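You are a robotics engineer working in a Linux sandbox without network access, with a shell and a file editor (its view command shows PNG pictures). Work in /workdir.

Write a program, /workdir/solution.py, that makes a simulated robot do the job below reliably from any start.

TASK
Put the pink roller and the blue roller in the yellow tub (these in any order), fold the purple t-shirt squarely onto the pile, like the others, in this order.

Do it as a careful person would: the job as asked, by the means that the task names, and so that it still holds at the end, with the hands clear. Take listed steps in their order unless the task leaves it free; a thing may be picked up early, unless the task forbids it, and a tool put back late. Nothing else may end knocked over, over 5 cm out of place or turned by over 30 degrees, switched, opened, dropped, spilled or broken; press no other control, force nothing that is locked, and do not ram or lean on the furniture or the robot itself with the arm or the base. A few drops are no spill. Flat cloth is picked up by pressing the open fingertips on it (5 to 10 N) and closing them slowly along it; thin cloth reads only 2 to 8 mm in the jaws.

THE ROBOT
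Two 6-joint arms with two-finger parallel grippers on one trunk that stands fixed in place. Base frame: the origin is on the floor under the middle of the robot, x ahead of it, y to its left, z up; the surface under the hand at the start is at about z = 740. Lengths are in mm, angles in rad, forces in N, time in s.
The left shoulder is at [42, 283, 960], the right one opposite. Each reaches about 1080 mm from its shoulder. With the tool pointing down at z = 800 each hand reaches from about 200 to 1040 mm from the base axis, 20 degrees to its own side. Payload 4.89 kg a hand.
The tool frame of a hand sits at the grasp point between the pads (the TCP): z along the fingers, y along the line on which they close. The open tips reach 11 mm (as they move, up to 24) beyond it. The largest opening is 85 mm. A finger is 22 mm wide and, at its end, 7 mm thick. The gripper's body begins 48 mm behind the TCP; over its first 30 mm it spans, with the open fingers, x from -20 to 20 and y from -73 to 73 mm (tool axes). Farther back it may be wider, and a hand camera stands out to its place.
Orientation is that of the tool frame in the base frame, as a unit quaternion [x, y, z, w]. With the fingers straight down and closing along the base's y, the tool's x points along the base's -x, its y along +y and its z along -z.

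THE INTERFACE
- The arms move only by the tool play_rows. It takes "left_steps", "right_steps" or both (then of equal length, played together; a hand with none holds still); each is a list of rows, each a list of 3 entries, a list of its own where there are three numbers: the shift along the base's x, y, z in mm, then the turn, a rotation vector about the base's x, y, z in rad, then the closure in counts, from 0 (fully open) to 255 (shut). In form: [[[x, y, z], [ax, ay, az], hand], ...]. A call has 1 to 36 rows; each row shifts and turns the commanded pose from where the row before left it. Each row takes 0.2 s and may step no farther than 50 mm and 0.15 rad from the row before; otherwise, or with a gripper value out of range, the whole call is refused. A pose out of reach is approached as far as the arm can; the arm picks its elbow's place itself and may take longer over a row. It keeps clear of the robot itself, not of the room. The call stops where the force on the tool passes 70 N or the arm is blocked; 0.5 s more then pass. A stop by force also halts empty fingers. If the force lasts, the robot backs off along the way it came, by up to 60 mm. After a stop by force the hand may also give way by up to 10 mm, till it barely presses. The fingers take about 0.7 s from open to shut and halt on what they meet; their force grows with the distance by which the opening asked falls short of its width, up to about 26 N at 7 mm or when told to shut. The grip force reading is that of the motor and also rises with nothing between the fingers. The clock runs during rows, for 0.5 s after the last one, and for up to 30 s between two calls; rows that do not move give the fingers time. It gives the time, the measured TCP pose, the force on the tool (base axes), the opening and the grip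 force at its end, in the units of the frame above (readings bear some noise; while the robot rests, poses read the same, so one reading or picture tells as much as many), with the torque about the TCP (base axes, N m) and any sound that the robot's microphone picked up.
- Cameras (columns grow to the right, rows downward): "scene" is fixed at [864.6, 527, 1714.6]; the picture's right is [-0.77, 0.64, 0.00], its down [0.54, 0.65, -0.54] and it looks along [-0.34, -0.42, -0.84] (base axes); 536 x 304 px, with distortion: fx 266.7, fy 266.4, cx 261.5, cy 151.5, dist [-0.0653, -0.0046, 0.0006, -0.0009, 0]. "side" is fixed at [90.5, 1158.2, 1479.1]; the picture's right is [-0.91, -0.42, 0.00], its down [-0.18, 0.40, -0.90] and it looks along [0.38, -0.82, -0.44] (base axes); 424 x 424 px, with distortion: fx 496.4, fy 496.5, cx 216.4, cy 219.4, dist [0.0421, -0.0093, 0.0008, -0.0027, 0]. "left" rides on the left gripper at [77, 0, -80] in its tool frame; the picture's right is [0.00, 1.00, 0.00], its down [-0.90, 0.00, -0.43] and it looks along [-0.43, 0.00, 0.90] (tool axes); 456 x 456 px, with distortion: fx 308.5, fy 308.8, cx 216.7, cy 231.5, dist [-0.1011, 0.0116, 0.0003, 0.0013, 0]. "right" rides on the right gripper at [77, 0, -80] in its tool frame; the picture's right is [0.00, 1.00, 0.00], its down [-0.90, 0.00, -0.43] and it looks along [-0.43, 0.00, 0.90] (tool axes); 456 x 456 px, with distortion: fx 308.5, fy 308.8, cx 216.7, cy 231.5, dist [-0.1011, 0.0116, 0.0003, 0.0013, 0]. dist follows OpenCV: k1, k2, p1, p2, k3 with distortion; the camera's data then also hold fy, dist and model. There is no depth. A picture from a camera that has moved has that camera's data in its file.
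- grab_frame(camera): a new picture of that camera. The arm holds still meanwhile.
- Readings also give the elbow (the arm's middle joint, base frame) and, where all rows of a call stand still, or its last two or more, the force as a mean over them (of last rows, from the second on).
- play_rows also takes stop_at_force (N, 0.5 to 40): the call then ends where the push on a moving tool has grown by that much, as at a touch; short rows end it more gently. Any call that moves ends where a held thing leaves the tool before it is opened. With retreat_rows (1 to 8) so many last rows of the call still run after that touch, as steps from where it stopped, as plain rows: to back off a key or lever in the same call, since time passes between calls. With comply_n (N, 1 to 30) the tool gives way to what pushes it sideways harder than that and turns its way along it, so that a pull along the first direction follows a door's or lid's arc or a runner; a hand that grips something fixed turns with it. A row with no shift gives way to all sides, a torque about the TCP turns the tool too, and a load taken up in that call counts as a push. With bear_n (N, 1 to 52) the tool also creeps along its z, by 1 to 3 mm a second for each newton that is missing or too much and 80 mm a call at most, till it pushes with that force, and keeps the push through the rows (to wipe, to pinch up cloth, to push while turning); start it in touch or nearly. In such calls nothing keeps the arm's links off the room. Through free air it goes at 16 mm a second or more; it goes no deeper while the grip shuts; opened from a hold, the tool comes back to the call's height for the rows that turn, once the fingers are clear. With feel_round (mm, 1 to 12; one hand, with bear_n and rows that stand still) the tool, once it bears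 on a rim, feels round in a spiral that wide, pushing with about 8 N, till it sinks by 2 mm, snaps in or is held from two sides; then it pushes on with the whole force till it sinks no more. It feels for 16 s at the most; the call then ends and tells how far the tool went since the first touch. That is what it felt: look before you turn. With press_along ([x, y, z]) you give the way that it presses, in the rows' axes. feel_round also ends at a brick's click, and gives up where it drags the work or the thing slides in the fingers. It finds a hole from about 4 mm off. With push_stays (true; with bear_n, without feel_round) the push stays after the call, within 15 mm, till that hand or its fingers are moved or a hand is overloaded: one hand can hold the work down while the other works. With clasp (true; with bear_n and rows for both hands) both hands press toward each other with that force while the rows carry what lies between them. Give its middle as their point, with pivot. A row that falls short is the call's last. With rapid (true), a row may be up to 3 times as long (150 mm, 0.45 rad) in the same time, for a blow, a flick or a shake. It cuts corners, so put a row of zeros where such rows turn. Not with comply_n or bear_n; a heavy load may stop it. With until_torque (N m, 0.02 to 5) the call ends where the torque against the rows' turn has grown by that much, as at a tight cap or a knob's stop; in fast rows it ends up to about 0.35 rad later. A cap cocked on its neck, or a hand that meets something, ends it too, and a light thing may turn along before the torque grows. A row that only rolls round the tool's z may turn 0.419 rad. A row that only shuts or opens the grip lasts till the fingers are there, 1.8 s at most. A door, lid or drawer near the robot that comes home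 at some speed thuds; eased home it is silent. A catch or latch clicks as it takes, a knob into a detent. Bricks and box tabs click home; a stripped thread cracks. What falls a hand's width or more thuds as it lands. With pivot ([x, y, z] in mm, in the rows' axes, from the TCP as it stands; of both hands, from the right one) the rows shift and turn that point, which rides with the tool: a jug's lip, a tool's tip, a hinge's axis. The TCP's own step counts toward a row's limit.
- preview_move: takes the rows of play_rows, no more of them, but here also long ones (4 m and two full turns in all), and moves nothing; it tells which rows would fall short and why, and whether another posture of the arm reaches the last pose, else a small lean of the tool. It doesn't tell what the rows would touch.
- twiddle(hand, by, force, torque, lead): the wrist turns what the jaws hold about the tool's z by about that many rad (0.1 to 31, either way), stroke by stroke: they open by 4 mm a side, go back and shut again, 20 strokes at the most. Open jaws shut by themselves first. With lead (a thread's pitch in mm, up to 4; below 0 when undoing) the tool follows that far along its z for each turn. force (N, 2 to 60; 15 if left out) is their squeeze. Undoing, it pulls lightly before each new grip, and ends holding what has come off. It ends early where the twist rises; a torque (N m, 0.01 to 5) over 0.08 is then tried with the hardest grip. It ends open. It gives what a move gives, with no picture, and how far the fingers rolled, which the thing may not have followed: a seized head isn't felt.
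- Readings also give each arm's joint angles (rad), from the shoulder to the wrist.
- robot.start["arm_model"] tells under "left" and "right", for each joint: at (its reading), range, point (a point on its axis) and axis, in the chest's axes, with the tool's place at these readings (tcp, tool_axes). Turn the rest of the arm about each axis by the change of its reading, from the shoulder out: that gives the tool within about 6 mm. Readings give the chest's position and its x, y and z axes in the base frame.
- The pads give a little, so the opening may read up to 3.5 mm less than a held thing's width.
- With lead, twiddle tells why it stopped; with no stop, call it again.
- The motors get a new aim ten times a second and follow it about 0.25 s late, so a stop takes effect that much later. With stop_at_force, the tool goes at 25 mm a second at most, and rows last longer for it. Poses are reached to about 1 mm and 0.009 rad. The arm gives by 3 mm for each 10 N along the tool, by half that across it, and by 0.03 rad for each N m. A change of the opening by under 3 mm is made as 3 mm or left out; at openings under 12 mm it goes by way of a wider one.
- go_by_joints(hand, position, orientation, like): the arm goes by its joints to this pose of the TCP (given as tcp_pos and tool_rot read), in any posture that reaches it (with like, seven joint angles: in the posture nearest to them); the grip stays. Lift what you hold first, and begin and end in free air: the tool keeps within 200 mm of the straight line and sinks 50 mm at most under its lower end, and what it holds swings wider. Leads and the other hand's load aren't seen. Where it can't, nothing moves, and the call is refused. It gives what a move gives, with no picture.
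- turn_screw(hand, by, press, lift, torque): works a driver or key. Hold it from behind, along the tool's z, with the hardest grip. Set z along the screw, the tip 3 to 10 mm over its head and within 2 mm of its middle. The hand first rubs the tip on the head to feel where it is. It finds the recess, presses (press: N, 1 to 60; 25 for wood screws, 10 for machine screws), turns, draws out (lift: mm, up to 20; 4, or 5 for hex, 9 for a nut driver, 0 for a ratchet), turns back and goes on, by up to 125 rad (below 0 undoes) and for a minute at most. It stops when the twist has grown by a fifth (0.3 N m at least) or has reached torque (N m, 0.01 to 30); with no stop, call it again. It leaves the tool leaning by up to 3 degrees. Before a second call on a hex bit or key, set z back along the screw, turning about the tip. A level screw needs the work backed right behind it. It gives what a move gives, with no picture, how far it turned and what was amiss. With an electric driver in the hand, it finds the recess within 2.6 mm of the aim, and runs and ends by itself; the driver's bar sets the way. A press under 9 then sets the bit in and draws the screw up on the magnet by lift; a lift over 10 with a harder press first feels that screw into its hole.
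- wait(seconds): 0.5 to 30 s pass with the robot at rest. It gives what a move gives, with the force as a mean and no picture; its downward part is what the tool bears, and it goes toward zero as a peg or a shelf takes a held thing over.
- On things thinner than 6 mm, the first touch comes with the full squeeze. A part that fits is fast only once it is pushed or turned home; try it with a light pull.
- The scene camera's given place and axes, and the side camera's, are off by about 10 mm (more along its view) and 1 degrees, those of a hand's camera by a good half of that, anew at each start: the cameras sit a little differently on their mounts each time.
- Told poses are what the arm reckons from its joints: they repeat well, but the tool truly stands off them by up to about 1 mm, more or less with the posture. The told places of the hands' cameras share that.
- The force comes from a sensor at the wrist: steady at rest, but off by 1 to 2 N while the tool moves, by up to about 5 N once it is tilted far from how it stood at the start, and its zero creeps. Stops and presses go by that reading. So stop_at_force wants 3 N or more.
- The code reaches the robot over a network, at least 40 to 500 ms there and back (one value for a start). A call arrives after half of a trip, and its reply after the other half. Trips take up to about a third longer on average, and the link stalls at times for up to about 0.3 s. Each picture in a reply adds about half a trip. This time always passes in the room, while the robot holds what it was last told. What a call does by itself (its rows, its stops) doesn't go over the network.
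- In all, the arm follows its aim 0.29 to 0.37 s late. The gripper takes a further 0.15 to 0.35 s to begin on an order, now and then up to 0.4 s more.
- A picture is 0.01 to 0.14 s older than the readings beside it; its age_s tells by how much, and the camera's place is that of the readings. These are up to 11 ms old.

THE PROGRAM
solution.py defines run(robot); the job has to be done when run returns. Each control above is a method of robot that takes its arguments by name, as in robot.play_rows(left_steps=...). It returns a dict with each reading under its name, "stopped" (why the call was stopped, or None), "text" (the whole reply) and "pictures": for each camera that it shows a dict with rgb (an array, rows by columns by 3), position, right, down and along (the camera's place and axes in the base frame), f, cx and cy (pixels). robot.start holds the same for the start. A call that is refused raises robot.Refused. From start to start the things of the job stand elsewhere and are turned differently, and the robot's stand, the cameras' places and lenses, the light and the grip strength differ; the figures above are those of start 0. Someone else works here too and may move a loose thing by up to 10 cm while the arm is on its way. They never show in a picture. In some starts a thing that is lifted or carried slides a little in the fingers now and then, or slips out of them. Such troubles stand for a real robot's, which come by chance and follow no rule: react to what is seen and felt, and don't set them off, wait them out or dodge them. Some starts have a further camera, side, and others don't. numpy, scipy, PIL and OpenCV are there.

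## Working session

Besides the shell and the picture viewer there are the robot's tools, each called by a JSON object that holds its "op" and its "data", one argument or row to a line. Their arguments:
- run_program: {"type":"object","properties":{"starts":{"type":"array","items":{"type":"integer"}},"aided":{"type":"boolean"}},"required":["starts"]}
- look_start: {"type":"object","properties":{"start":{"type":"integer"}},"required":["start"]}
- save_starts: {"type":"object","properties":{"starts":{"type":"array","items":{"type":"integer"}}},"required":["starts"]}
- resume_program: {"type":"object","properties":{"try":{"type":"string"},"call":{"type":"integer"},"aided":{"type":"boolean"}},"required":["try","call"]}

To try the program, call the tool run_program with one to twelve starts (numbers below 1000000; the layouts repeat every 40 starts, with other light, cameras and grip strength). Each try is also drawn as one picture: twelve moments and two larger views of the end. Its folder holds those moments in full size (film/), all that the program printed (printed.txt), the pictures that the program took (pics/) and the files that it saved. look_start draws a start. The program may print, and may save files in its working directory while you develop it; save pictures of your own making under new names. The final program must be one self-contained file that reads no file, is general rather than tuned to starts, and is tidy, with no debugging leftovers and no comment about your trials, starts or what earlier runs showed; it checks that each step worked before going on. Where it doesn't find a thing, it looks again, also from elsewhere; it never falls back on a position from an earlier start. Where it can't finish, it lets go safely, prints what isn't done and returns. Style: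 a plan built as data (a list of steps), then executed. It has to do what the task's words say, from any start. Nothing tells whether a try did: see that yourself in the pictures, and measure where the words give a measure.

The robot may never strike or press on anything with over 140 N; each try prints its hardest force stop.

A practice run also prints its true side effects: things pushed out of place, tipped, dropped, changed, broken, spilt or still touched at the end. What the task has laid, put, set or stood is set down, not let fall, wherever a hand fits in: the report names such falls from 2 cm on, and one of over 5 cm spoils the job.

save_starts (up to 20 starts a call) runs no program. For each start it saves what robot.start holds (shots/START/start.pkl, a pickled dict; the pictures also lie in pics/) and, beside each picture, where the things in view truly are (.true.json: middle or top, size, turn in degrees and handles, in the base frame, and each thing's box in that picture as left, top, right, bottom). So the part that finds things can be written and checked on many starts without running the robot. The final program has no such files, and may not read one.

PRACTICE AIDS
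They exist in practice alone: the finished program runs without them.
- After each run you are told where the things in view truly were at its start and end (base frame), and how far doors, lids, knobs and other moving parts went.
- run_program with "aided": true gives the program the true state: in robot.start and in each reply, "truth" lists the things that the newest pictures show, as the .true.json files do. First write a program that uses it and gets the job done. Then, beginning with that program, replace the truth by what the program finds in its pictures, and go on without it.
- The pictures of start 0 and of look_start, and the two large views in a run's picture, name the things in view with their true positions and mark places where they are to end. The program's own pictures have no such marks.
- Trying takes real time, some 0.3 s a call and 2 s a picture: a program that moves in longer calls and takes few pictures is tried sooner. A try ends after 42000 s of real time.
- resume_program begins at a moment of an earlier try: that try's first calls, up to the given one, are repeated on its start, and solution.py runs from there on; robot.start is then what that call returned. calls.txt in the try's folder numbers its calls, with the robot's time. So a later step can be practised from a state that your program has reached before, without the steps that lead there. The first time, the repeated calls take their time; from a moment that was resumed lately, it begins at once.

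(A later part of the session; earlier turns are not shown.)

```bash
cd /workdir; ls; ls dev runs; cat dev/lib0.py
```

```text
dev
ov.py
pics
runs
shots
solution.py
start0
v
dev:
cal.py
cam.py
e1.py
e2.py
e3.py
e4.py
e5.py
e6.py
e7.py
e8.py
lib0.py
o1.py
sheet.py
t1.py
tab.py

runs:
003_start0
004_start23
005_start0
006_start0
006_start17
006_start3
006_start9
007_start0
007_start17
007_start3
007_start9
008_start3
009_start3
010_start3
011_start3
012_start3
013_start3
014_start3
015_start1
015_start12
015_start17
015_start19
015_start21
015_start27
015_start31
015_start34
015_start37
015_start39
015_start4
015_start7
import numpy as np, time, cv2, pickle, json
from scipy.spatial.transform import Rotation as Rot
from scipy import ndimage as ndi
np.set_printoptions(suppress=True,precision=1,linewidth=200)
def print(*a,**k):
    with open('log.txt','a') as f: f.write(' '.join(str(x) for x in a)+'\n')
DOWN=Rot.from_quat([0,1,0,0])
HANDS=('left','right')
SIDE={'left':1,'right':-1}
def P(x,y,z,yaw=0.,tx=0.,ty=0.): return np.array([x,y,z,yaw,tx,ty],float)
def rot_of(p): return Rot.from_rotvec([p[5],-p[4],0])*Rot.from_euler('z',p[3])*DOWN
def pose_of(pos,quat,near=0.):
    R=Rot.from_quat(quat); z=R.apply([0,0,1]); h=np.hypot(z[0],z[1]); a=np.arctan2(h,-z[2])
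    t=z[:2]*a/max(h,1e-9)
    yaw=(Rot.from_rotvec([t[1],-t[0],0]).inv()*R*DOWN.inv()).as_rotvec()[2]
    yaw=near+(yaw-near+np.pi)%(2*np.pi)-np.pi
    return np.array([*pos,yaw,*t])
def counts(mm): return int(np.clip(round(255*(1-mm/85)),0,255))
class Rig:
    def __init__(s,robot):
        s.r=robot; s.last=robot.start
        if 'left_tcp_pos' not in s.last: s.last=robot.wait(seconds=0.5)
        s.grip={h:(255 if s.last[h+'_gripper_force']>10 else counts(s.last[h+'_opening'])) for h in HANDS}
        s.t0=time.time(); s.n=0; s.aim={h:s.pose(h) for h in HANDS}; s.seen=s.last.get('truth'); s.white={}
    def pose(s,h): return pose_of(s.last[h+'_tcp_pos'],s.last[h+'_tool_rot'])
    def force(s,h): return np.array(s.last[h+'_ft_force'])
    def opening(s,h): return s.last[h+'_opening']
    def play(s,rows,**kw):
        n=len(next(iter(rows.values())))
        for k in range(0,n,36):
            t=time.time()
            s.last=s.r.play_rows(**{h+'_steps':v[k:k+36] for h,v in rows.items()},**kw); s.n+=1
            print(f"#{s.n} t={s.last['t']} rows={min(36,n-k)} real={time.time()-t:.0f}",*[f"{h[0]}:{s.pose(h)[:3]} F{s.force(h)} o={s.opening(h)}" for h in rows],kw or '',(s.last['stopped'] or '')[:70],flush=True)
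            extra=[l for l in s.last['text'].split('\n') if not l.startswith(('t:','left_','right_','chest','left joints','right joints','stopped'))]
            if extra: print('   ',extra)
            if s.last['stopped']: break
        for h,v in rows.items(): s.grip[h]=v[min(k+35,n-1)][2]
        if 'truth' in s.last: s.seen=s.last['truth']
        return s.last['stopped']
    def go(s,*legs,step=48,**kw):
        """legs: dicts hand->pose, optional 'grip':{hand:counts}, 'step', 'rows'"""
        hands=[h for h in HANDS if any(h in l or h in l.get('grip',{}) for l in legs)]
        cur={h:s.aim[h] for h in hands}; grip=dict(s.grip); rows={h:[] for h in hands}
        turn=.4 if kw.get('rapid') else .135
        for l in legs:
            grip.update(l.get('grip',{}))
            tg={h:np.array(l.get(h,cur[h]),float) for h in hands}
            n=l.get('rows',1)
            for h in hands:
                d=tg[h]-cur[h]
                n=max(n,int(np.ceil(np.linalg.norm(d[:3])/l.get('step',step)-1e-6)),int(np.ceil(np.linalg.norm(d[3:])/turn)))
            for h in hands:
                d=(tg[h]-cur[h])/n
                for i in range(n):
                    a,b=cur[h]+d*i,cur[h]+d*(i+1)
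                    rows[h].append([d[:3].tolist(),(rot_of(b)*rot_of(a).inv()).as_rotvec().tolist(),int(grip[h])])
            cur=tg
        why=s.play(rows,**kw)
        for h in hands: s.aim[h]=s.pose(h) if why else cur[h]
        return why
    def look(s,cam):
        r=s.r.grab_frame(camera=cam); s.n+=1
        if 'truth' in r: s.seen=r['truth']
        print(f'#{s.n} picture {cam}')
        return r['pictures'][cam]
def thing(truth,word):
    return next((t for t in truth if word in t['name'] and 'centre' in t),None)

TZ=740.
def tip(op): return float(np.interp(op,[0,20,40,60,85],[23.8,23.8,22.1,18.5,10.7]))
def Kof(c): return np.array([[c['f'],0,c['cx']],[0,c['fy'],c['cy']],[0,0,1]])
def rays(c,px):
    n=cv2.undistortPoints(np.array(px,float).reshape(-1,1,2),Kof(c),np.array(c['dist'],float)).reshape(-1,2)
    return n[:,:1]*c['right']+n[:,1:]*c['down']+c['along']
def onz(c,px,z):
    r=rays(c,px); return c['position']+r*((z-c['position'][2])/r[:,2:])
def chroma(c):
    L=np.log(cv2.GaussianBlur(c['rgb'].astype('f4'),(0,0),1.0)+2)
    uv=np.dstack([L[...,0]-L[...,1],L[...,2]-L[...,1]])
    m=(uv[...,1]<-0.1)&(uv[...,1]>-0.5)&(L[...,1]>3.8)
    return uv-(np.median(uv[m],0) if m.sum()>500 else [.12,-.22]),L[...,1]
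def purple(c):
    uv,L=chroma(c); m=(uv[...,1]>.42)&(uv[...,0]>-.08)&(uv[...,0]<.2)&(L>2.6)
    lab,n=ndi.label(ndi.binary_opening(m,iterations=1))
    return lab==1+np.argmax(np.bincount(lab.ravel())[1:])
def reach_need(h,p):
    R=rot_of(p); z=R.apply([0,0,1]); w=p[:3]-242*z-[60,420*SIDE[h],960]
    r=np.hypot(w[0],w[1]); pan=np.arctan2(w[1],w[0])+SIDE[h]*np.arcsin(min(1,133.3/r))
    n=np.array([-np.sin(pan),np.cos(pan),0]); a=np.cross(z,n); a/=np.linalg.norm(a)
    w1=w-100*a; w1-=n*(w1@n)
    return np.linalg.norm(w1)
def lean(h,p,lim=795):
    p=np.array(p,float); d=p[:2]-[60,420*SIDE[h]]; d/=np.linalg.norm(d); t0=p[4:].copy()
    for t in np.arange(0,1.3,.05):
        p[4:]=t0+d*t
        if reach_need(h,p)<lim: break
    return p
def wrap(a,lo=-np.pi/2,per=np.pi): return lo+(a-lo)%per
def shirt(g):
    t=thing(g.seen or [],'purple')
    if t: print('   TRUTH',t['own_corners'],'neck',t['neck'],'open',t['lies_open'])
    return t
def view(h,x,y,z,t=-.44):
    p=P(x,y,z,0,t); p[:3]-=rot_of(p).apply([77,0,-80]); return p
def pinch(g,pts,op=40,press=2.5,layer=4):
    up={h:P(*p[:2],TZ+tip(op)+45,*p[3:]) for h,p in pts.items()}
    hi={h:P(*p[:2],max(g.aim[h][2]-100,TZ+120),*p[3:]) for h,p in pts.items()}
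    dn={h:P(*p[:2],TZ+tip(op)+layer-press,*p[3:]) for h,p in pts.items()}
    g.go({**hi,'grip':{h:counts(op) for h in pts}},up,{**dn,'step':16})
    g.go({'grip':{h:255 for h in pts},**{h:dn[h]+[0,0,1.0,0,0,0] for h in pts}})
def find_pile(c):
    uv,L=chroma(c); m=(np.hypot(uv[...,0]-.22,uv[...,1]-.31)<.14)&(L>2.6)
    lab,n=ndi.label(ndi.binary_opening(m,iterations=1)); m=lab==1+np.argmax(np.bincount(lab.ravel())[1:])
    Q=onz(c,np.argwhere(m)[:,::-1],776)[:,:2]; r=cv2.minAreaRect(Q.astype('f4')); print('pile',r); return np.array(r[0])

def both(f): return {h:f(h) for h in HANDS}
def lay(g,xe,yc,sep,hang=470):
    yaw=both(lambda h:-SIDE[h]*np.pi/2)
    g.go(both(lambda h:g.aim[h]+[0,0,60,0,0,0]),both(lambda h:lean(h,P(xe+380,yc+SIDE[h]*(sep/2-12),TZ+hang+50,yaw[h]))))
    g.go(both(lambda h:g.aim[h]+[0,SIDE[h]*25,0,0,0,0]),stop_at_force=3)
    g.look('side');shirt(g)
    Y=both(lambda h:g.aim[h][1])
    g.go(both(lambda h:lean(h,P(xe+520,Y[h],TZ+hang,yaw[h]))),both(lambda h:P(xe+70,Y[h],775,yaw[h]))|{'step':40})
    g.go({'grip':both(lambda h:counts(40))},both(lambda h:g.aim[h]+[-20,0,60,0,0,0]),both(lambda h:view(h,xe+280,yc+SIDE[h]*130,1260,-.4))|{'grip':both(lambda h:0)})
    g.look('left'); g.look('right'); return shirt(g)

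def snap(g,x,y,hands=HANDS):
    g.go({h:g.aim[h]+[0,0,50,0,0,0] for h in HANDS},both(lambda h:lean(h,view(h,x,y+SIDE[h]*130,1260,-.4)))|{'grip':both(lambda h:0)})
    cs=[g.look(h) for h in hands]; shirt(g); return cs
def pts(c,z=744): return onz(c,np.argwhere(purple(c))[:,::-1],z)[:,:2]
def T(x,y,z,yaw=0.,tx=0.,ty=0.):
    "pose whose shut fingertips are at x,y,z"
    p=P(x,y,z,yaw,tx,ty); p[:3]-=23.8*rot_of(p).apply([0,0,1]); return p
def pinch2(g,pts,op=40,force=6.,base=TZ):
    up={h:P(*p[:2],base+tip(op)+45,*p[3:]) for h,p in pts.items()}
    hi={h:P(*p[:2],max(g.aim[h][2]-100,base+120),*p[3:]) for h,p in pts.items()}
    dn={h:P(*p[:2],base+tip(op)+2,*p[3:]) for h,p in pts.items()}
    g.go({**hi,'grip':{h:counts(op) for h in pts}},up,{**dn,'step':16})
    dn={h:dn[h]-[0,0,np.clip((force-g.force(h)[2])*.3,-3,3),0,0,0] for h in pts}
    g.go(dn,{'grip':{h:255 for h in pts},**{h:dn[h]+[0,0,1.0,0,0,0] for h in pts}})
def turn_over(g,ends,heights,n=8,tilt=.6,op=25,sweep=30):
    "ends: hand->(x,y,z) of the fingertips"
    a={h:g.aim[h][:3]-[0,0,23.8] for h in ends}; legs=[]
    d={h:(ends[h]-a[h])[:2]/np.linalg.norm((ends[h]-a[h])[:2]) for h in ends}
    for k in range(1,n+1):
        t=np.pi*k/n; s=(1-np.cos(t))/2
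        legs.append({h:T(*(a[h]+(ends[h]-a[h])*s+[0,0,heights[h]*np.sin(t)]),g.aim[h][3],*(-d[h]*tilt*k/n)) for h in ends})
    g.go(*legs); e=legs[-1]
    g.go({'grip':{h:counts(op) for h in ends},**{h:e[h]+[0,0,op/2*np.sin(tilt),0,0,0] for h in ends}},{h:e[h]+[*(sweep*d[h]),op/2*np.sin(tilt)+5,0,0,0] for h in ends},{h:e[h]+[*((sweep+10)*d[h]),70,0,0,0] for h in ends})
def view2(x,y,z,tx=-.44,ty=0.):
    p=P(x,y,z,0,tx,ty); p[:3]-=rot_of(p).apply([77,0,-80]); return p
```

```bash
cd /workdir; cat dev/e2.py; echo -------; cat dev/e5.py; echo -------; cat dev/e7.py; echo ------; cat dev/e8.py
```

```text
def rollers(g):
    T=g.seen
    g.go({'right':view('right',500,-450,1230,-.25),'left':view('left',500,250,1230,-.25)})
    pile=find_pile(g.look('right')); g.look('left')
    tub=next(t for t in T if t['name']=='roller tub'); tub['centre']=tub['top']
    a=np.radians(tub['yaw']); u=np.array([np.cos(a),np.sin(a)])
    for k,name in((-1,'pink roller'),(1,'blue roller')):
        r=thing(T,name); yaw=wrap(np.radians(r['yaw']-90)); x,y,_=r['centre']
        g.go({'right':P(x,y,860,yaw),'grip':{'right':counts(55)}},{'right':P(x,y,767,yaw),'step':30})
        g.go({'grip':{'right':255}})
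        q=np.array(tub['centre'][:2])+k*27*u; yw=wrap(a-np.pi/2)
        g.go({'right':P(x,y,860,yaw)},{'right':P(*q,860,yw)},{'right':P(*q,773,yw),'step':25})
        g.go({'grip':{'right':counts(43)}},{'right':P(*q,880,yw)})
    return pile,np.array(thing(T,'purple')['centre'])
def tail(g,h,other):
    c=g.look(h); m=purple(c); px=np.argwhere(m)[:,::-1]; Q=onz(c,px,TZ+8)[:,:2]
    d=np.linalg.norm(Q-g.aim[other][:2],axis=1)
    ok=(Q[:,1]-g.aim[other][1])*SIDE[h]>0
    e=Q[np.argmax(d*ok)]; near=Q[np.linalg.norm(Q-e,axis=1)<60]; u=near.mean(0)-e; u/=np.linalg.norm(u)
    print('tail',e,u); shirt(g)
    return e,u
def run(robot):
    g=Rig(robot)
    pile,sh=rollers(g)
    xe=pile[0]-378; yc=pile[1]+440; xc=min(xe+300,760)
    print('site',xe,yc)
    g.go({'left':lean('left',P(*sh[:2],900)),'right':view('right',xc,yc-200,1150)},{'left':lean('left',P(*sh[:2],785)),'step':30})
    g.go({'grip':{'left':255}})
    g.go({'left':lean('left',P(*sh[:2],1000))},{'left':lean('left',P(xc,sh[1],1150))},{'left':lean('left',P(xc,yc+40,1130))},{'left':P(xc,yc+60,1050),'step':30},{'left':P(xc,yc+200,880),'step':35},{'left':P(xc,yc+260,880),'right':view('right',xc,yc-60,1100)})
    e,u=tail(g,'right','left'); q=e+22*u
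    pinch(g,{'right':P(*q,0,wrap(np.arctan2(u[1],u[0]),-.8))})
    g.go({'right':g.aim['right']+[0,0,60,0,0,0],'grip':{'left':0}},{'left':view('left',xc,yc+400,1150)},{'right':lean('right',P(xc-60,yc+80,1430))})
    g.look('side'); shirt(g)
    g.go({'right':lean('right',P(xc,yc+60,1330))},{'right':P(xc,yc-200,1000),'step':40},{'right':P(xc,yc-260,1000),'left':view('left',xc,yc+150,1100)})
    e,u=tail(g,'left','right'); q=e+22*u
    pinch(g,{'left':P(*q,0,wrap(np.arctan2(u[1],u[0]),-2.35))})
    x1=min(xe+430,900)
    g.go({'left':g.aim['left']+[0,0,80,0,0,0]},{'left':lean('left',P(x1,yc+310,1200,g.aim['left'][3])),'right':lean('right',P(x1,yc-210,1200,g.aim['right'][3]))})
    g.look('side'); g.look('scene'); shirt(g)
    g.go({h:g.aim[h]+[0,SIDE[h]*80,0,0,0,0] for h in HANDS},stop_at_force=3)
    g.look('side'); g.look('scene'); shirt(g)
    g.go({h:P(xe+40,g.aim[h][1],790,g.aim[h][3]) for h in HANDS},step=35)
    g.go({'grip':{h:counts(50) for h in HANDS}},{h:g.aim[h]+[0,0,100,0,0,0] for h in HANDS},{h:view(h,xe+280,yc+50+SIDE[h]*170,1280) for h in HANDS})
    g.look('left'); g.look('right'); shirt(g)
    print('real',time.time()-g.t0)
-------
def run(robot):
    g=Rig(robot); A=np.array
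    xe,yc=300,20
    yn,yh,xh=19,-2,797
    e=A([444,282.]); eh=163
    pinch2(g,{'left':P(e[0],e[1]-24,0)})
    g.go({'right':view('right',560,-300,1260,-.4)})
    turn_over(g,{'left':A([e[0],2*(yn+110)-e[1]+36,758.])},{'left':75})
    c=snap(g,xe+330,yc,['left'])[0]
    Q=pts(c); q=Q[abs(Q[:,0]-(xh-16))<8]; print(q[:,1].max(),Q[:,0].max())
    pinch2(g,{'left':P(xh-16,eh-10,0)})
    turn_over(g,{'left':A([xh-16,2*(yh+110)-eh+22,751.])},{'left':28},6,tilt=.45)
    snap(g,xe+330,yc,['left'])
    pinch2(g,both(lambda h:P(362,yn+SIDE[h]*85,0,-SIDE[h]*np.pi/2)),op=50)
    turn_over(g,both(lambda h:A([xh-42,yh+SIDE[h]*85,760.])),both(lambda h:110),12,tilt=.2,sweep=45)
    snap(g,xe+380,yc)
    print('real',time.time()-g.t0)
-------
def O(x,y,z,yaw=0.,tx=0.,ty=0.):
    p=P(x,y,z,yaw,tx,ty); p[:3]-=10.7*rot_of(p).apply([0,0,1]); return p
def pile(g):
    for t in g.seen:
        if 'folded' in t['name']: print('   ',t['name'],t['centre'],t['yaw'],t.get('size'))
def run(robot):
    g=Rig(robot); A=np.array; H=np.pi/2
    px,py=678,-481; dy=150
    g.go({'left':view('left',560,200,1200,-.4),'right':O(px+3,py-60,900,H,0,-.5)},{'right':O(px+3,py-143,800,H,0,-.5)})
    g.go({'right':O(px+3,py-143,752,H,0,-.5)},stop_at_force=8)
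    g.look('side'); g.look('right')
    g.go({'right':O(px+3,py-60,750,H,0,-.3),'step':20},{'right':O(px+3,py-118+dy,746,H),'step':25},{'right':O(px+3,py-130+dy,790,H)},{'right':view('right',px,py+dy+80,1200,-.4)})
    g.look('right'); pile(g)
    pinch2(g,both(lambda h:P(567+14+(5 if h=='left' else 0),18+SIDE[h]*80,0,-SIDE[h]*H)),op=50)
    cy=py+dy
    at=lambda x,y,z,t=0:both(lambda h:T(x,y+SIDE[h]*82,z,-SIDE[h]*H,t))
    g.go(at(600,18,800),at(680,18,920),at(740,10,1030,.3))
    g.look('side')
    g.go(at(px+105,cy,1030,.6)|{'step':35})
    g.look('side')
    g.go(at(px+105,cy,985,.6)|{'step':25},at(px-122+25,cy,797,.6)|{'step':30})
    g.look('side')
    g.go({'grip':both(lambda h:counts(30)),**at(px-122+25,cy,805,.6)},at(px-122-15,cy,815,.6),at(px-122-25,cy,900,.5))
    g.go({'left':view('left',560,200,1200,-.4),'grip':both(lambda h:0)},{'right':view('right',px+30,cy,1150,-.4)})
    g.look('right'); g.look('side'); pile(g); shirt(g)
    g.go({'right':O(px+3,cy+150,850,-H,0,-.2)},{'right':O(px+3,cy+150,749,-H,0,-.2)},{'right':O(px+3,py+122,749,-H,0,-.2),'step':25},{'right':O(px+3,py+140,790,-H,0,-.2)},{'right':view('right',px+30,py+30,1150,-.4)})
    g.look('right'); g.look('side'); pile(g); shirt(g)
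    print('real',time.time()-g.t0)
------
def run(robot):
    g=Rig(robot); H=np.pi/2
    tub=next(t for t in g.seen if 'tub' in t['name']); c=tub.get('centre') or tub['top']; xe=c[0]-128
    def shots(p):
        g.go(p)
        for h in p: g.look(h)
        print('TRUTH',json.dumps([{k:t[k] for k in t if k in('name','centre','top','yaw')} for t in g.seen]))
    shots({'left':view('left',430,250,1250,-.3),'right':view('right',430,-330,1250,-.3)})
    x=min(xe+330,740)
    shots({'left':view('left',x,300,1230,-.1),'right':view('right',x,-370,1230,-.1)})
    shots({h:P(xe+250,SIDE[h]*230,1080,SIDE[h]*H) for h in HANDS})
    shots({h:P(xe+200,SIDE[h]*330,1000,0,0,0) for h in HANDS})
    shots({h:P(xe+250,SIDE[h]*330,1100,-SIDE[h]*1.2,-.15,SIDE[h]*.2) for h in HANDS})
    if xe<280:
        for x in (240,265,290,320):
            for y in (-250,-150,0):
                for t in (0,.3,.6):
                    tg=P(x,y,770,H,t); a=g.aim['right']; mid=P(450,y,800,H,t)
                    rows=[[(q-p)[:3].tolist(),(rot_of(q)*rot_of(p).inv()).as_rotvec().tolist(),0] for p,q in((a,mid),(mid,tg))]
                    print(x,y,t,robot.preview_move(right_steps=rows)['text'][:160].replace('\n',' '))
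    print(json.dumps(robot.start['arm_model'],default=lambda a:np.asarray(a).tolist()))
```

```bash
cd /workdir; cat dev/cam.py; echo -------; cat dev/cal.py; echo ------; cat dev/o1.py; echo -----; cat dev/sheet.py; echo ----; cat dev/t1.py; cat dev/e3.py; cat dev/e4.py
```

```text
import json,cv2,numpy as np
def load(path):
    d=json.load(open(path+'.json'))
    d={k:(np.array(v) if isinstance(v,list) else v) for k,v in d.items()}
    d['rgb']=cv2.imread(path+'.png')[:,:,::-1].copy()
    return d
def K(c): return np.array([[c['f'],0,c['cx']],[0,c['fy'],c['cy']],[0,0,1]])
def rays(c,px):
    n=cv2.undistortPoints(np.array(px,float).reshape(-1,1,2),K(c),np.array(c['dist'],float)).reshape(-1,2)
    return n[:,:1]*c['right']+n[:,1:]*c['down']+c['along']
def onz(c,px,z):
    r=rays(c,px); return c['position']+r*((z-c['position'][2])/r[:,2:])
def onx(c,px,x):
    r=rays(c,px); return c['position']+r*((x-c['position'][0])/r[:,:1])
def tri(cs,pxs):
    A=np.zeros((3,3));b=np.zeros(3)
    for c,p in zip(cs,pxs):
        r=rays(c,[p])[0];r/=np.linalg.norm(r);M=np.eye(3)-np.outer(r,r);A+=M;b+=M@c['position']
    return np.linalg.solve(A,b)
def proj(c,P):
    P=np.array(P,float).reshape(-1,3)-c['position']
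    q=np.stack([P@c['right'],P@c['down'],P@c['along']],1)
    return cv2.projectPoints(q,np.zeros(3),np.zeros(3),K(c),np.array(c['dist'],float))[0].reshape(-1,2)
def ortho(c,x0,x1,y0,y1,z=744,res=1.):
    X,Y=np.meshgrid(np.arange(x0,x1,res),np.arange(y0,y1,res),indexing='ij')
    p=proj(c,np.stack([X,Y,X*0+z],-1)).reshape(*X.shape,2).astype('f4')
    return cv2.remap(c['rgb'],p[...,0],p[...,1],cv2.INTER_CUBIC)
-------
import sys,glob,json,time,itertools; sys.path.insert(0,'dev')
from cam import *
from scipy.optimize import least_squares
from scipy.spatial.transform import Rotation as Rot
from scipy import ndimage as ndi
np.set_printoptions(suppress=True,precision=1,linewidth=200)
def axes(c): return np.stack([c['right'],c['down'],c['along']],1)
def unit_rays(c,px):
    n=cv2.undistortPoints(np.array(px,float).reshape(-1,1,2),K(c),np.array(c['dist'],float)).reshape(-1,2)
    n=np.c_[n,np.ones(len(n))]; return n/np.linalg.norm(n,axis=1,keepdims=True)
def feats(c):
    g=cv2.cvtColor(c['rgb'],cv2.COLOR_RGB2GRAY); g=np.clip(g*(190/np.percentile(g,90)),0,255).astype('uint8')
    m=np.ones(g.shape,'uint8'); m[265:,:175]=0; m[265:,285:]=0; m[425:]=0
    k,d=cv2.SIFT_create(600,contrastThreshold=.012,enable_precise_upscale=True).detectAndCompute(g,m)
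    return unit_rays(c,[p.pt for p in k]),d
def calibrate(cs,verbose=False):
    F=[feats(c) for c in cs]; I=[];J=[];A=[];B=[]
    for i,j in itertools.combinations(range(len(cs)),2):
        for m,n in cv2.BFMatcher().knnMatch(F[i][1],F[j][1],k=2):
            if m.distance<.8*n.distance: I.append(i);J.append(j);A.append(F[i][0][m.queryIdx]);B.append(F[j][0][m.trainIdx])
    I,J,A,B=map(np.array,(I,J,A,B)); R=np.array([axes(c) for c in cs]); C=np.array([c['position'] for c in cs])
    def gaps(p):
        Rp=R@Rot.from_rotvec(p[3:]*.009).as_matrix(); Cp=C+R@(p[:3]*5)
        a=np.einsum('nij,nj->ni',Rp[I],A); b=np.einsum('nij,nj->ni',Rp[J],B); n=np.cross(a,b); s=np.linalg.norm(n,axis=1); d=Cp[J]-Cp[I]
        ta=(np.cross(d,b)*n).sum(1)/s**2; tb=(np.cross(d,a)*n).sum(1)/s**2
        return (d*n).sum(1)/s/np.hypot(ta,tb)*308,Cp[I,2]+ta*a[:,2],s
    e,z,s=gaps(np.zeros(6)); ok=(abs(e)<10)&(z>700)&(z<850)&(s>.1)
    p=np.zeros(6)
    for sc in(3,1.,.5):
        p=least_squares(lambda p:np.r_[gaps(p)[0][ok]/sc,p*.6],p,loss='cauchy').x
    e=gaps(p)[0]; good=ok&(abs(e)<1)
    return p,ok.sum(),good.sum()
def fix(c,p):
    R=axes(c); Rp=R@Rot.from_rotvec(p[3:]*.009).as_matrix()
    return {**c,'position':c['position']+R@(p[:3]*5),'right':Rp[:,0],'down':Rp[:,1],'along':Rp[:,2]}
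def chroma(c):
    L=np.log(cv2.GaussianBlur(c['rgb'].astype('f4'),(0,0),1.0)+2)
    uv=np.dstack([L[...,0]-L[...,1],L[...,2]-L[...,1]])
    m=(uv[...,1]<-0.1)&(uv[...,1]>-0.5)&(L[...,1]>3.8)
    return uv-(np.median(uv[m],0) if m.sum()>500 else [.12,-.22]),L[...,1]
def truth(d):
    T={}
    for l in open(d+'/log.txt'):
        if l.startswith('TRUTH'):
            for t in json.loads(l[6:]): T[t['name']]=t
    return T
if __name__=='__main__':
  for d in sorted(glob.glob('runs/015_*')):
    T=truth(d); out=d[9:]
    for h in('left','right'):
        cs=[load(f[:-4]) for f in sorted(glob.glob(f'{d}/pics/*{h}.png'))]
        t=time.time(); p,n,g=calibrate(cs); p2=calibrate(cs[1:5])[0]; out+=f' {h[0]} {p} d{np.abs(p-p2).max():.1f} {g}/{n}'
        if h=='right':
            E=[[],[]]
            for c in cs[1:]:
                uv,L=chroma(c); m=(uv[...,0]<-.12)&(uv[...,1]>.35)&(L>2.8); lab,k=ndi.label(ndi.binary_closing(m,iterations=2))
                if not k: continue
                m=lab==1+np.argmax(np.bincount(lab.ravel())[1:])
                if m.sum()<300 or m[0].any() or m[:,-1].any() or m[:,0].any(): continue
                for e,cc in zip(E,(c,fix(c,p))): e.append(onz(cc,np.argwhere(m)[:,::-1],757).mean(0)[:2]-T['blue roller']['centre'][:2])
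            out+=f' raw {np.linalg.norm(E[0],axis=1)} cal {np.linalg.norm(E[1],axis=1)}'
    print(out)
------
import sys; sys.path.insert(0,'dev')
from cam import *
ims=[]
for f in sys.argv[5:]:
    c=load(f); x0,x1,y0,y1=map(int,sys.argv[1:5])
    o=ortho(c,x0,x1,y0,y1,744,1/1.4)[:,:,::-1].copy()
    o=np.clip(o*min(2.2,190/np.percentile(o,90)),0,255).astype('uint8')
    for x in range(x0-x0%50+50,x1,50):
        cv2.line(o,(0,int((x-x0)*1.4)),(8,int((x-x0)*1.4)),(0,0,0),1); cv2.putText(o,str(x),(10,int((x-x0)*1.4)+4),0,.4,(0,0,0),1)
        for y in range(y0-y0%50+50,y1,50): cv2.circle(o,(int((y-y0)*1.4),int((x-x0)*1.4)),1,(0,255,255),-1)
    for y in range(y0-y0%50+50,y1,50): cv2.putText(o,str(y),(int((y-y0)*1.4)-12,12),0,.4,(0,0,0),1)
    ims.append(o)
cv2.imwrite('v/a.png',np.hstack(ims))
-----
import cv2,numpy as np,glob,sys,os
def sheet(files,out,cols=4,size=456,gain=None):
    ims=[]
    for f in files:
        im=cv2.imread(f); k=size/max(im.shape[:2]); im=cv2.resize(im,None,fx=k,fy=k,interpolation=cv2.INTER_AREA if k<1 else cv2.INTER_CUBIC)
        im=np.clip(im*(gain or min(2.2,170/np.percentile(im,90))),0,255).astype('uint8')
        t=np.zeros((size,size,3),'uint8'); t[:im.shape[0],:im.shape[1]]=im[:size,:size]
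        lab=f.split('/')[1].split('_',1)[1]+' '+os.path.basename(f)[:-4] if f.startswith('runs') else os.path.basename(f)
        cv2.putText(t,lab,(4,14),0,.5,(0,255,255),1); ims.append(t)
    while len(ims)%cols: ims.append(ims[0]*0)
    cv2.imwrite(out,np.vstack([np.hstack(ims[i:i+cols]) for i in range(0,len(ims),cols)]))
if __name__=='__main__':
    fs=[f for a in sys.argv[3:] for f in sorted(glob.glob(a))]
    sheet(fs,'v/a.png',int(sys.argv[1]),int(sys.argv[2]))
----
from cal import *
np.set_printoptions(precision=2)
def ref(c):
    L=np.log(cv2.GaussianBlur(c['rgb'].astype('f4'),(0,0),1.0)+2)
    uv=np.dstack([L[...,0]-L[...,1],L[...,2]-L[...,1]]); w=L[...,0]-L[...,2]
    m=(w>.17)&(w<.65)&(L[...,1]>3.8)&(uv[...,1]<-.05)
    return np.r_[np.median(uv[m],0),np.median(L[...,1][m]),uv[m].std(0)]
for d in sorted(glob.glob('runs/015_*')):
    o=d[9:]
    for h in('left','right'):
        R=np.array([ref(load(f[:-4])) for f in sorted(glob.glob(f'{d}/pics/*{h}.png'))]); o+=f' {R.mean(0)} ptp {np.ptp(R,axis=0)[:3]}'
    print(o)
print(np.array([ref(load(f[:-4])) for f in sorted(glob.glob('runs/01[24]*/pics/*right.png'))]))
for h in('left','right'):
    R=np.array([ref(load(f'shots/{s}/pics/000_{h}')) for s in range(40)]); print(R.min(0),R.max(0))
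def run(robot):
    g=Rig(robot)
    xe,yc=300,-41
    pinch(g,{'left':P(432,238,0,-1.1),'right':P(607,15,0,1.9)})
    t=lay(g,xe,yc+30,283)
    a,b=sorted(np.array(t['own_corners'][:2],float),key=lambda p:-p[1]); u=(a-b)[:2]; L=np.linalg.norm(u); u/=L; n=np.array([-u[1],u[0]]); an=np.arctan2(u[1],u[0])-np.pi/2
    pinch(g,{'left':P(*(a[:2]-15*u+8*n),0,an-np.pi/2),'right':P(*(b[:2]+15*u+8*n),0,an+np.pi/2)})
    lay(g,xe,yc,L-30)
    print('real',time.time()-g.t0)
def snap(g,x,y,hands=HANDS):
    g.go({h:g.aim[h]+[0,0,70,0,0,0] for h in HANDS},both(lambda h:lean(h,view(h,x,y+SIDE[h]*130,1260,-.4)))|{'grip':both(lambda h:0)})
    cs=[g.look(h) for h in hands]; shirt(g); return cs
def pts(c): return onz(c,np.argwhere(purple(c))[:,::-1],744)[:,:2]
def arc(g,ends,heights,n=8,op=30,flick=None):
    a={h:g.aim[h].copy() for h in ends}; legs=[]
    for k in range(1,n+1):
        t=np.pi*k/n; s=(1-np.cos(t))/2
        legs.append({h:a[h]+(ends[h]-a[h])*s+[0,0,heights[h]*np.sin(t),0,0,0] for h in ends})
    g.go(*legs)
    d={h:(ends[h]-a[h])[:2]/np.linalg.norm((ends[h]-a[h])[:2]) for h in ends}
    g.go({'grip':{h:counts(op) for h in ends}},{h:ends[h]+[*(25*d[h]),25,0,0,0] for h in ends},{h:ends[h]+[*(25*d[h]),90,0,0,0] for h in ends})
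def run(robot):
    g=Rig(robot)
    xe,yc=300,30
    pinch(g,{'left':P(432,238,0,-1.1),'right':P(607,15,0,1.9)})
    t=lay(g,xe+10,yc,283)
    Q=pts(g.look('left')); hem=sorted(np.array(t['own_corners'][:2],float),key=lambda p:p[1]); top=Q[Q[:,0]<xe+130]
    xh=(hem[0][0]+hem[1][0])/2
    def edge(x,s):
        q=Q[abs(Q[:,0]-x)<6]; return q[np.argmax(s*q[:,1]),1]
    xs=xe+125; yb=(edge(xe+260,1)+edge(xe+260,-1))/2; yh=(hem[0][1]+hem[1][1])/2; yn=t['neck'][1]
    print('mid',yn,yb,yh,'sleeves',edge(xs,-1),edge(xs,1))
    # right side, two hands
    es=edge(xs,-1); eh=hem[0][1]
    pinch(g,{'left':P(xs,es+8,0),'right':P(xh-16,eh+8,0)})
    g.look('side')
    arc(g,{'left':P(xs,2*(yn-107)-(es+20),775),'right':P(xh-16,2*(yh-107)-(eh+20),775)},{'left':80,'right':30})
    snap(g,xe+260,yc)
    # left side, one hand
    es=edge(xs,1); eh=hem[1][1]
    pinch(g,{'left':P(xs,es-8,0)})
    arc(g,{'left':P(xs,2*(yn+107)-(es-20),779)},{'left':80})
    g.look('right')
    pinch(g,{'left':P(xh-16,eh-8,0)})
    arc(g,{'left':P(xh-16,2*(yh+107)-(eh-20),775)},{'left':30},6)
    snap(g,xe+260,yc)
    # end fold
    x0=xe+10+38
    pinch(g,both(lambda h:P(x0+16,yn+SIDE[h]*85,0,-SIDE[h]*np.pi/2)),op=50,layer=6)
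    g.look('side')
    arc(g,both(lambda h:P(xh-45,yh+SIDE[h]*85,785,-SIDE[h]*np.pi/2)),both(lambda h:110),12)
    c=snap(g,xe+330,yc)
    Q=pts(c[1]); xf=np.percentile(Q[:,0],.5); ym=np.median(Q[:,1]); print('fold',xf,ym)
    pinch(g,{'right':P(xf+12,ym,0,np.pi/2)},op=55,layer=9)
    g.go({'right':P(xf+60,ym,880,np.pi/2)},{'right':P(xf+200,ym,1060,np.pi/2)})
    g.look('side'); g.look('left')
    px,py=678,-481
    g.go({'right':P(px+135,py,1040,np.pi/2,0,-.15)},step=35)
    g.look('side'); g.look('scene')
    g.go({'right':P(px+110,py,1000,np.pi/2,0,-.15)},{'right':P(px-122+22,py,781+35,np.pi/2,0,-.15),'step':30})
    g.look('side')
    g.go({'grip':{'right':counts(45)}},{'right':g.aim['right']+[-20,0,40,0,0,0]},{'right':view('right',px,py+40,1150,-.4),'grip':{'right':0}})
    g.look('right'); g.look('side'); shirt(g)
    print('real',time.time()-g.t0)
```

```bash
cd /workdir; python3 dev/t1.py; python3 dev/sheet.py 4 456 'runs/015_start27/pics/*left.png' 'runs/015_start27/pics/*right.png'
```

```text
start1 [ 0.11 -0.19  4.57  0.01  0.02] ptp [0.   0.01 0.2 ] [ 0.11 -0.2   4.78  0.01  0.02] ptp [0.   0.01 0.09]
start12 [ 0.12 -0.21  4.58  0.01  0.02] ptp [0.   0.01 0.1 ] [ 0.12 -0.22  4.69  0.01  0.02] ptp [0.   0.01 0.12]
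start17 [ 0.12 -0.19  4.6   0.01  0.02] ptp [0.   0.01 0.16] [ 0.22 -0.24  4.53  0.02  0.05] ptp [0.   0.01 0.17]
start19 [ 0.09 -0.18  4.75  0.01  0.02] ptp [0.   0.01 0.08] [ 0.09 -0.18  4.62  0.01  0.02] ptp [0.   0.01 0.11]
start21 [ 0.16 -0.22  4.59  0.01  0.02] ptp [0.   0.01 0.2 ] [ 0.1  -0.2   4.52  0.01  0.02] ptp [0.   0.   0.11]
start27 [ 0.12 -0.24  4.63  0.02  0.04] ptp [0.   0.01 0.09] [ 0.1  -0.2   4.68  0.01  0.02] ptp [0.   0.01 0.11]
start31 [ 0.14 -0.18  4.44  0.01  0.02] ptp [0.   0.01 0.13] [ 0.15 -0.2   4.53  0.01  0.02] ptp [0.   0.01 0.13]
start34 [ 0.13 -0.2   4.69  0.02  0.03] ptp [0.   0.01 0.1 ] [ 0.16 -0.24  4.7   0.02  0.04] ptp [0.   0.01 0.12]
start37 [ 0.11 -0.22  4.53  0.01  0.02] ptp [0.   0.01 0.12] [ 0.11 -0.22  4.42  0.01  0.02] ptp [0.   0.01 0.08]
start39 [ 0.1  -0.23  4.61  0.01  0.02] ptp [0.   0.01 0.08] [ 0.1  -0.21  4.73  0.01  0.02] ptp [0.   0.01 0.13]
start4 [ 0.13 -0.21  4.52  0.01  0.02] ptp [0.01 0.02 0.19] [ 0.11 -0.22  4.66  0.01  0.02] ptp [0.   0.01 0.14]
start7 [ 0.16 -0.2   4.61  0.01  0.03] ptp [0.   0.   0.09] [ 0.16 -0.22  4.63  0.02  0.03] ptp [0.01 0.01 0.14]
[[ 0.12 -0.23  4.55  0.01  0.02]
 [ 0.12 -0.23  4.57  0.01  0.02]
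 [ 0.11 -0.22  4.27  0.01  0.02]
 [ 0.12 -0.23  4.51  0.01  0.02]
 [ 0.12 -0.23  4.46  0.01  0.02]
 [ 0.12 -0.23  4.55  0.01  0.02]]
[ 0.04 -0.27  4.44  0.01  0.01] [ 0.18 -0.17  4.87  0.03  0.06]
[ 0.07 -0.31  4.38  0.01  0.02] [ 0.22 -0.17  4.84  0.03  0.05]
```

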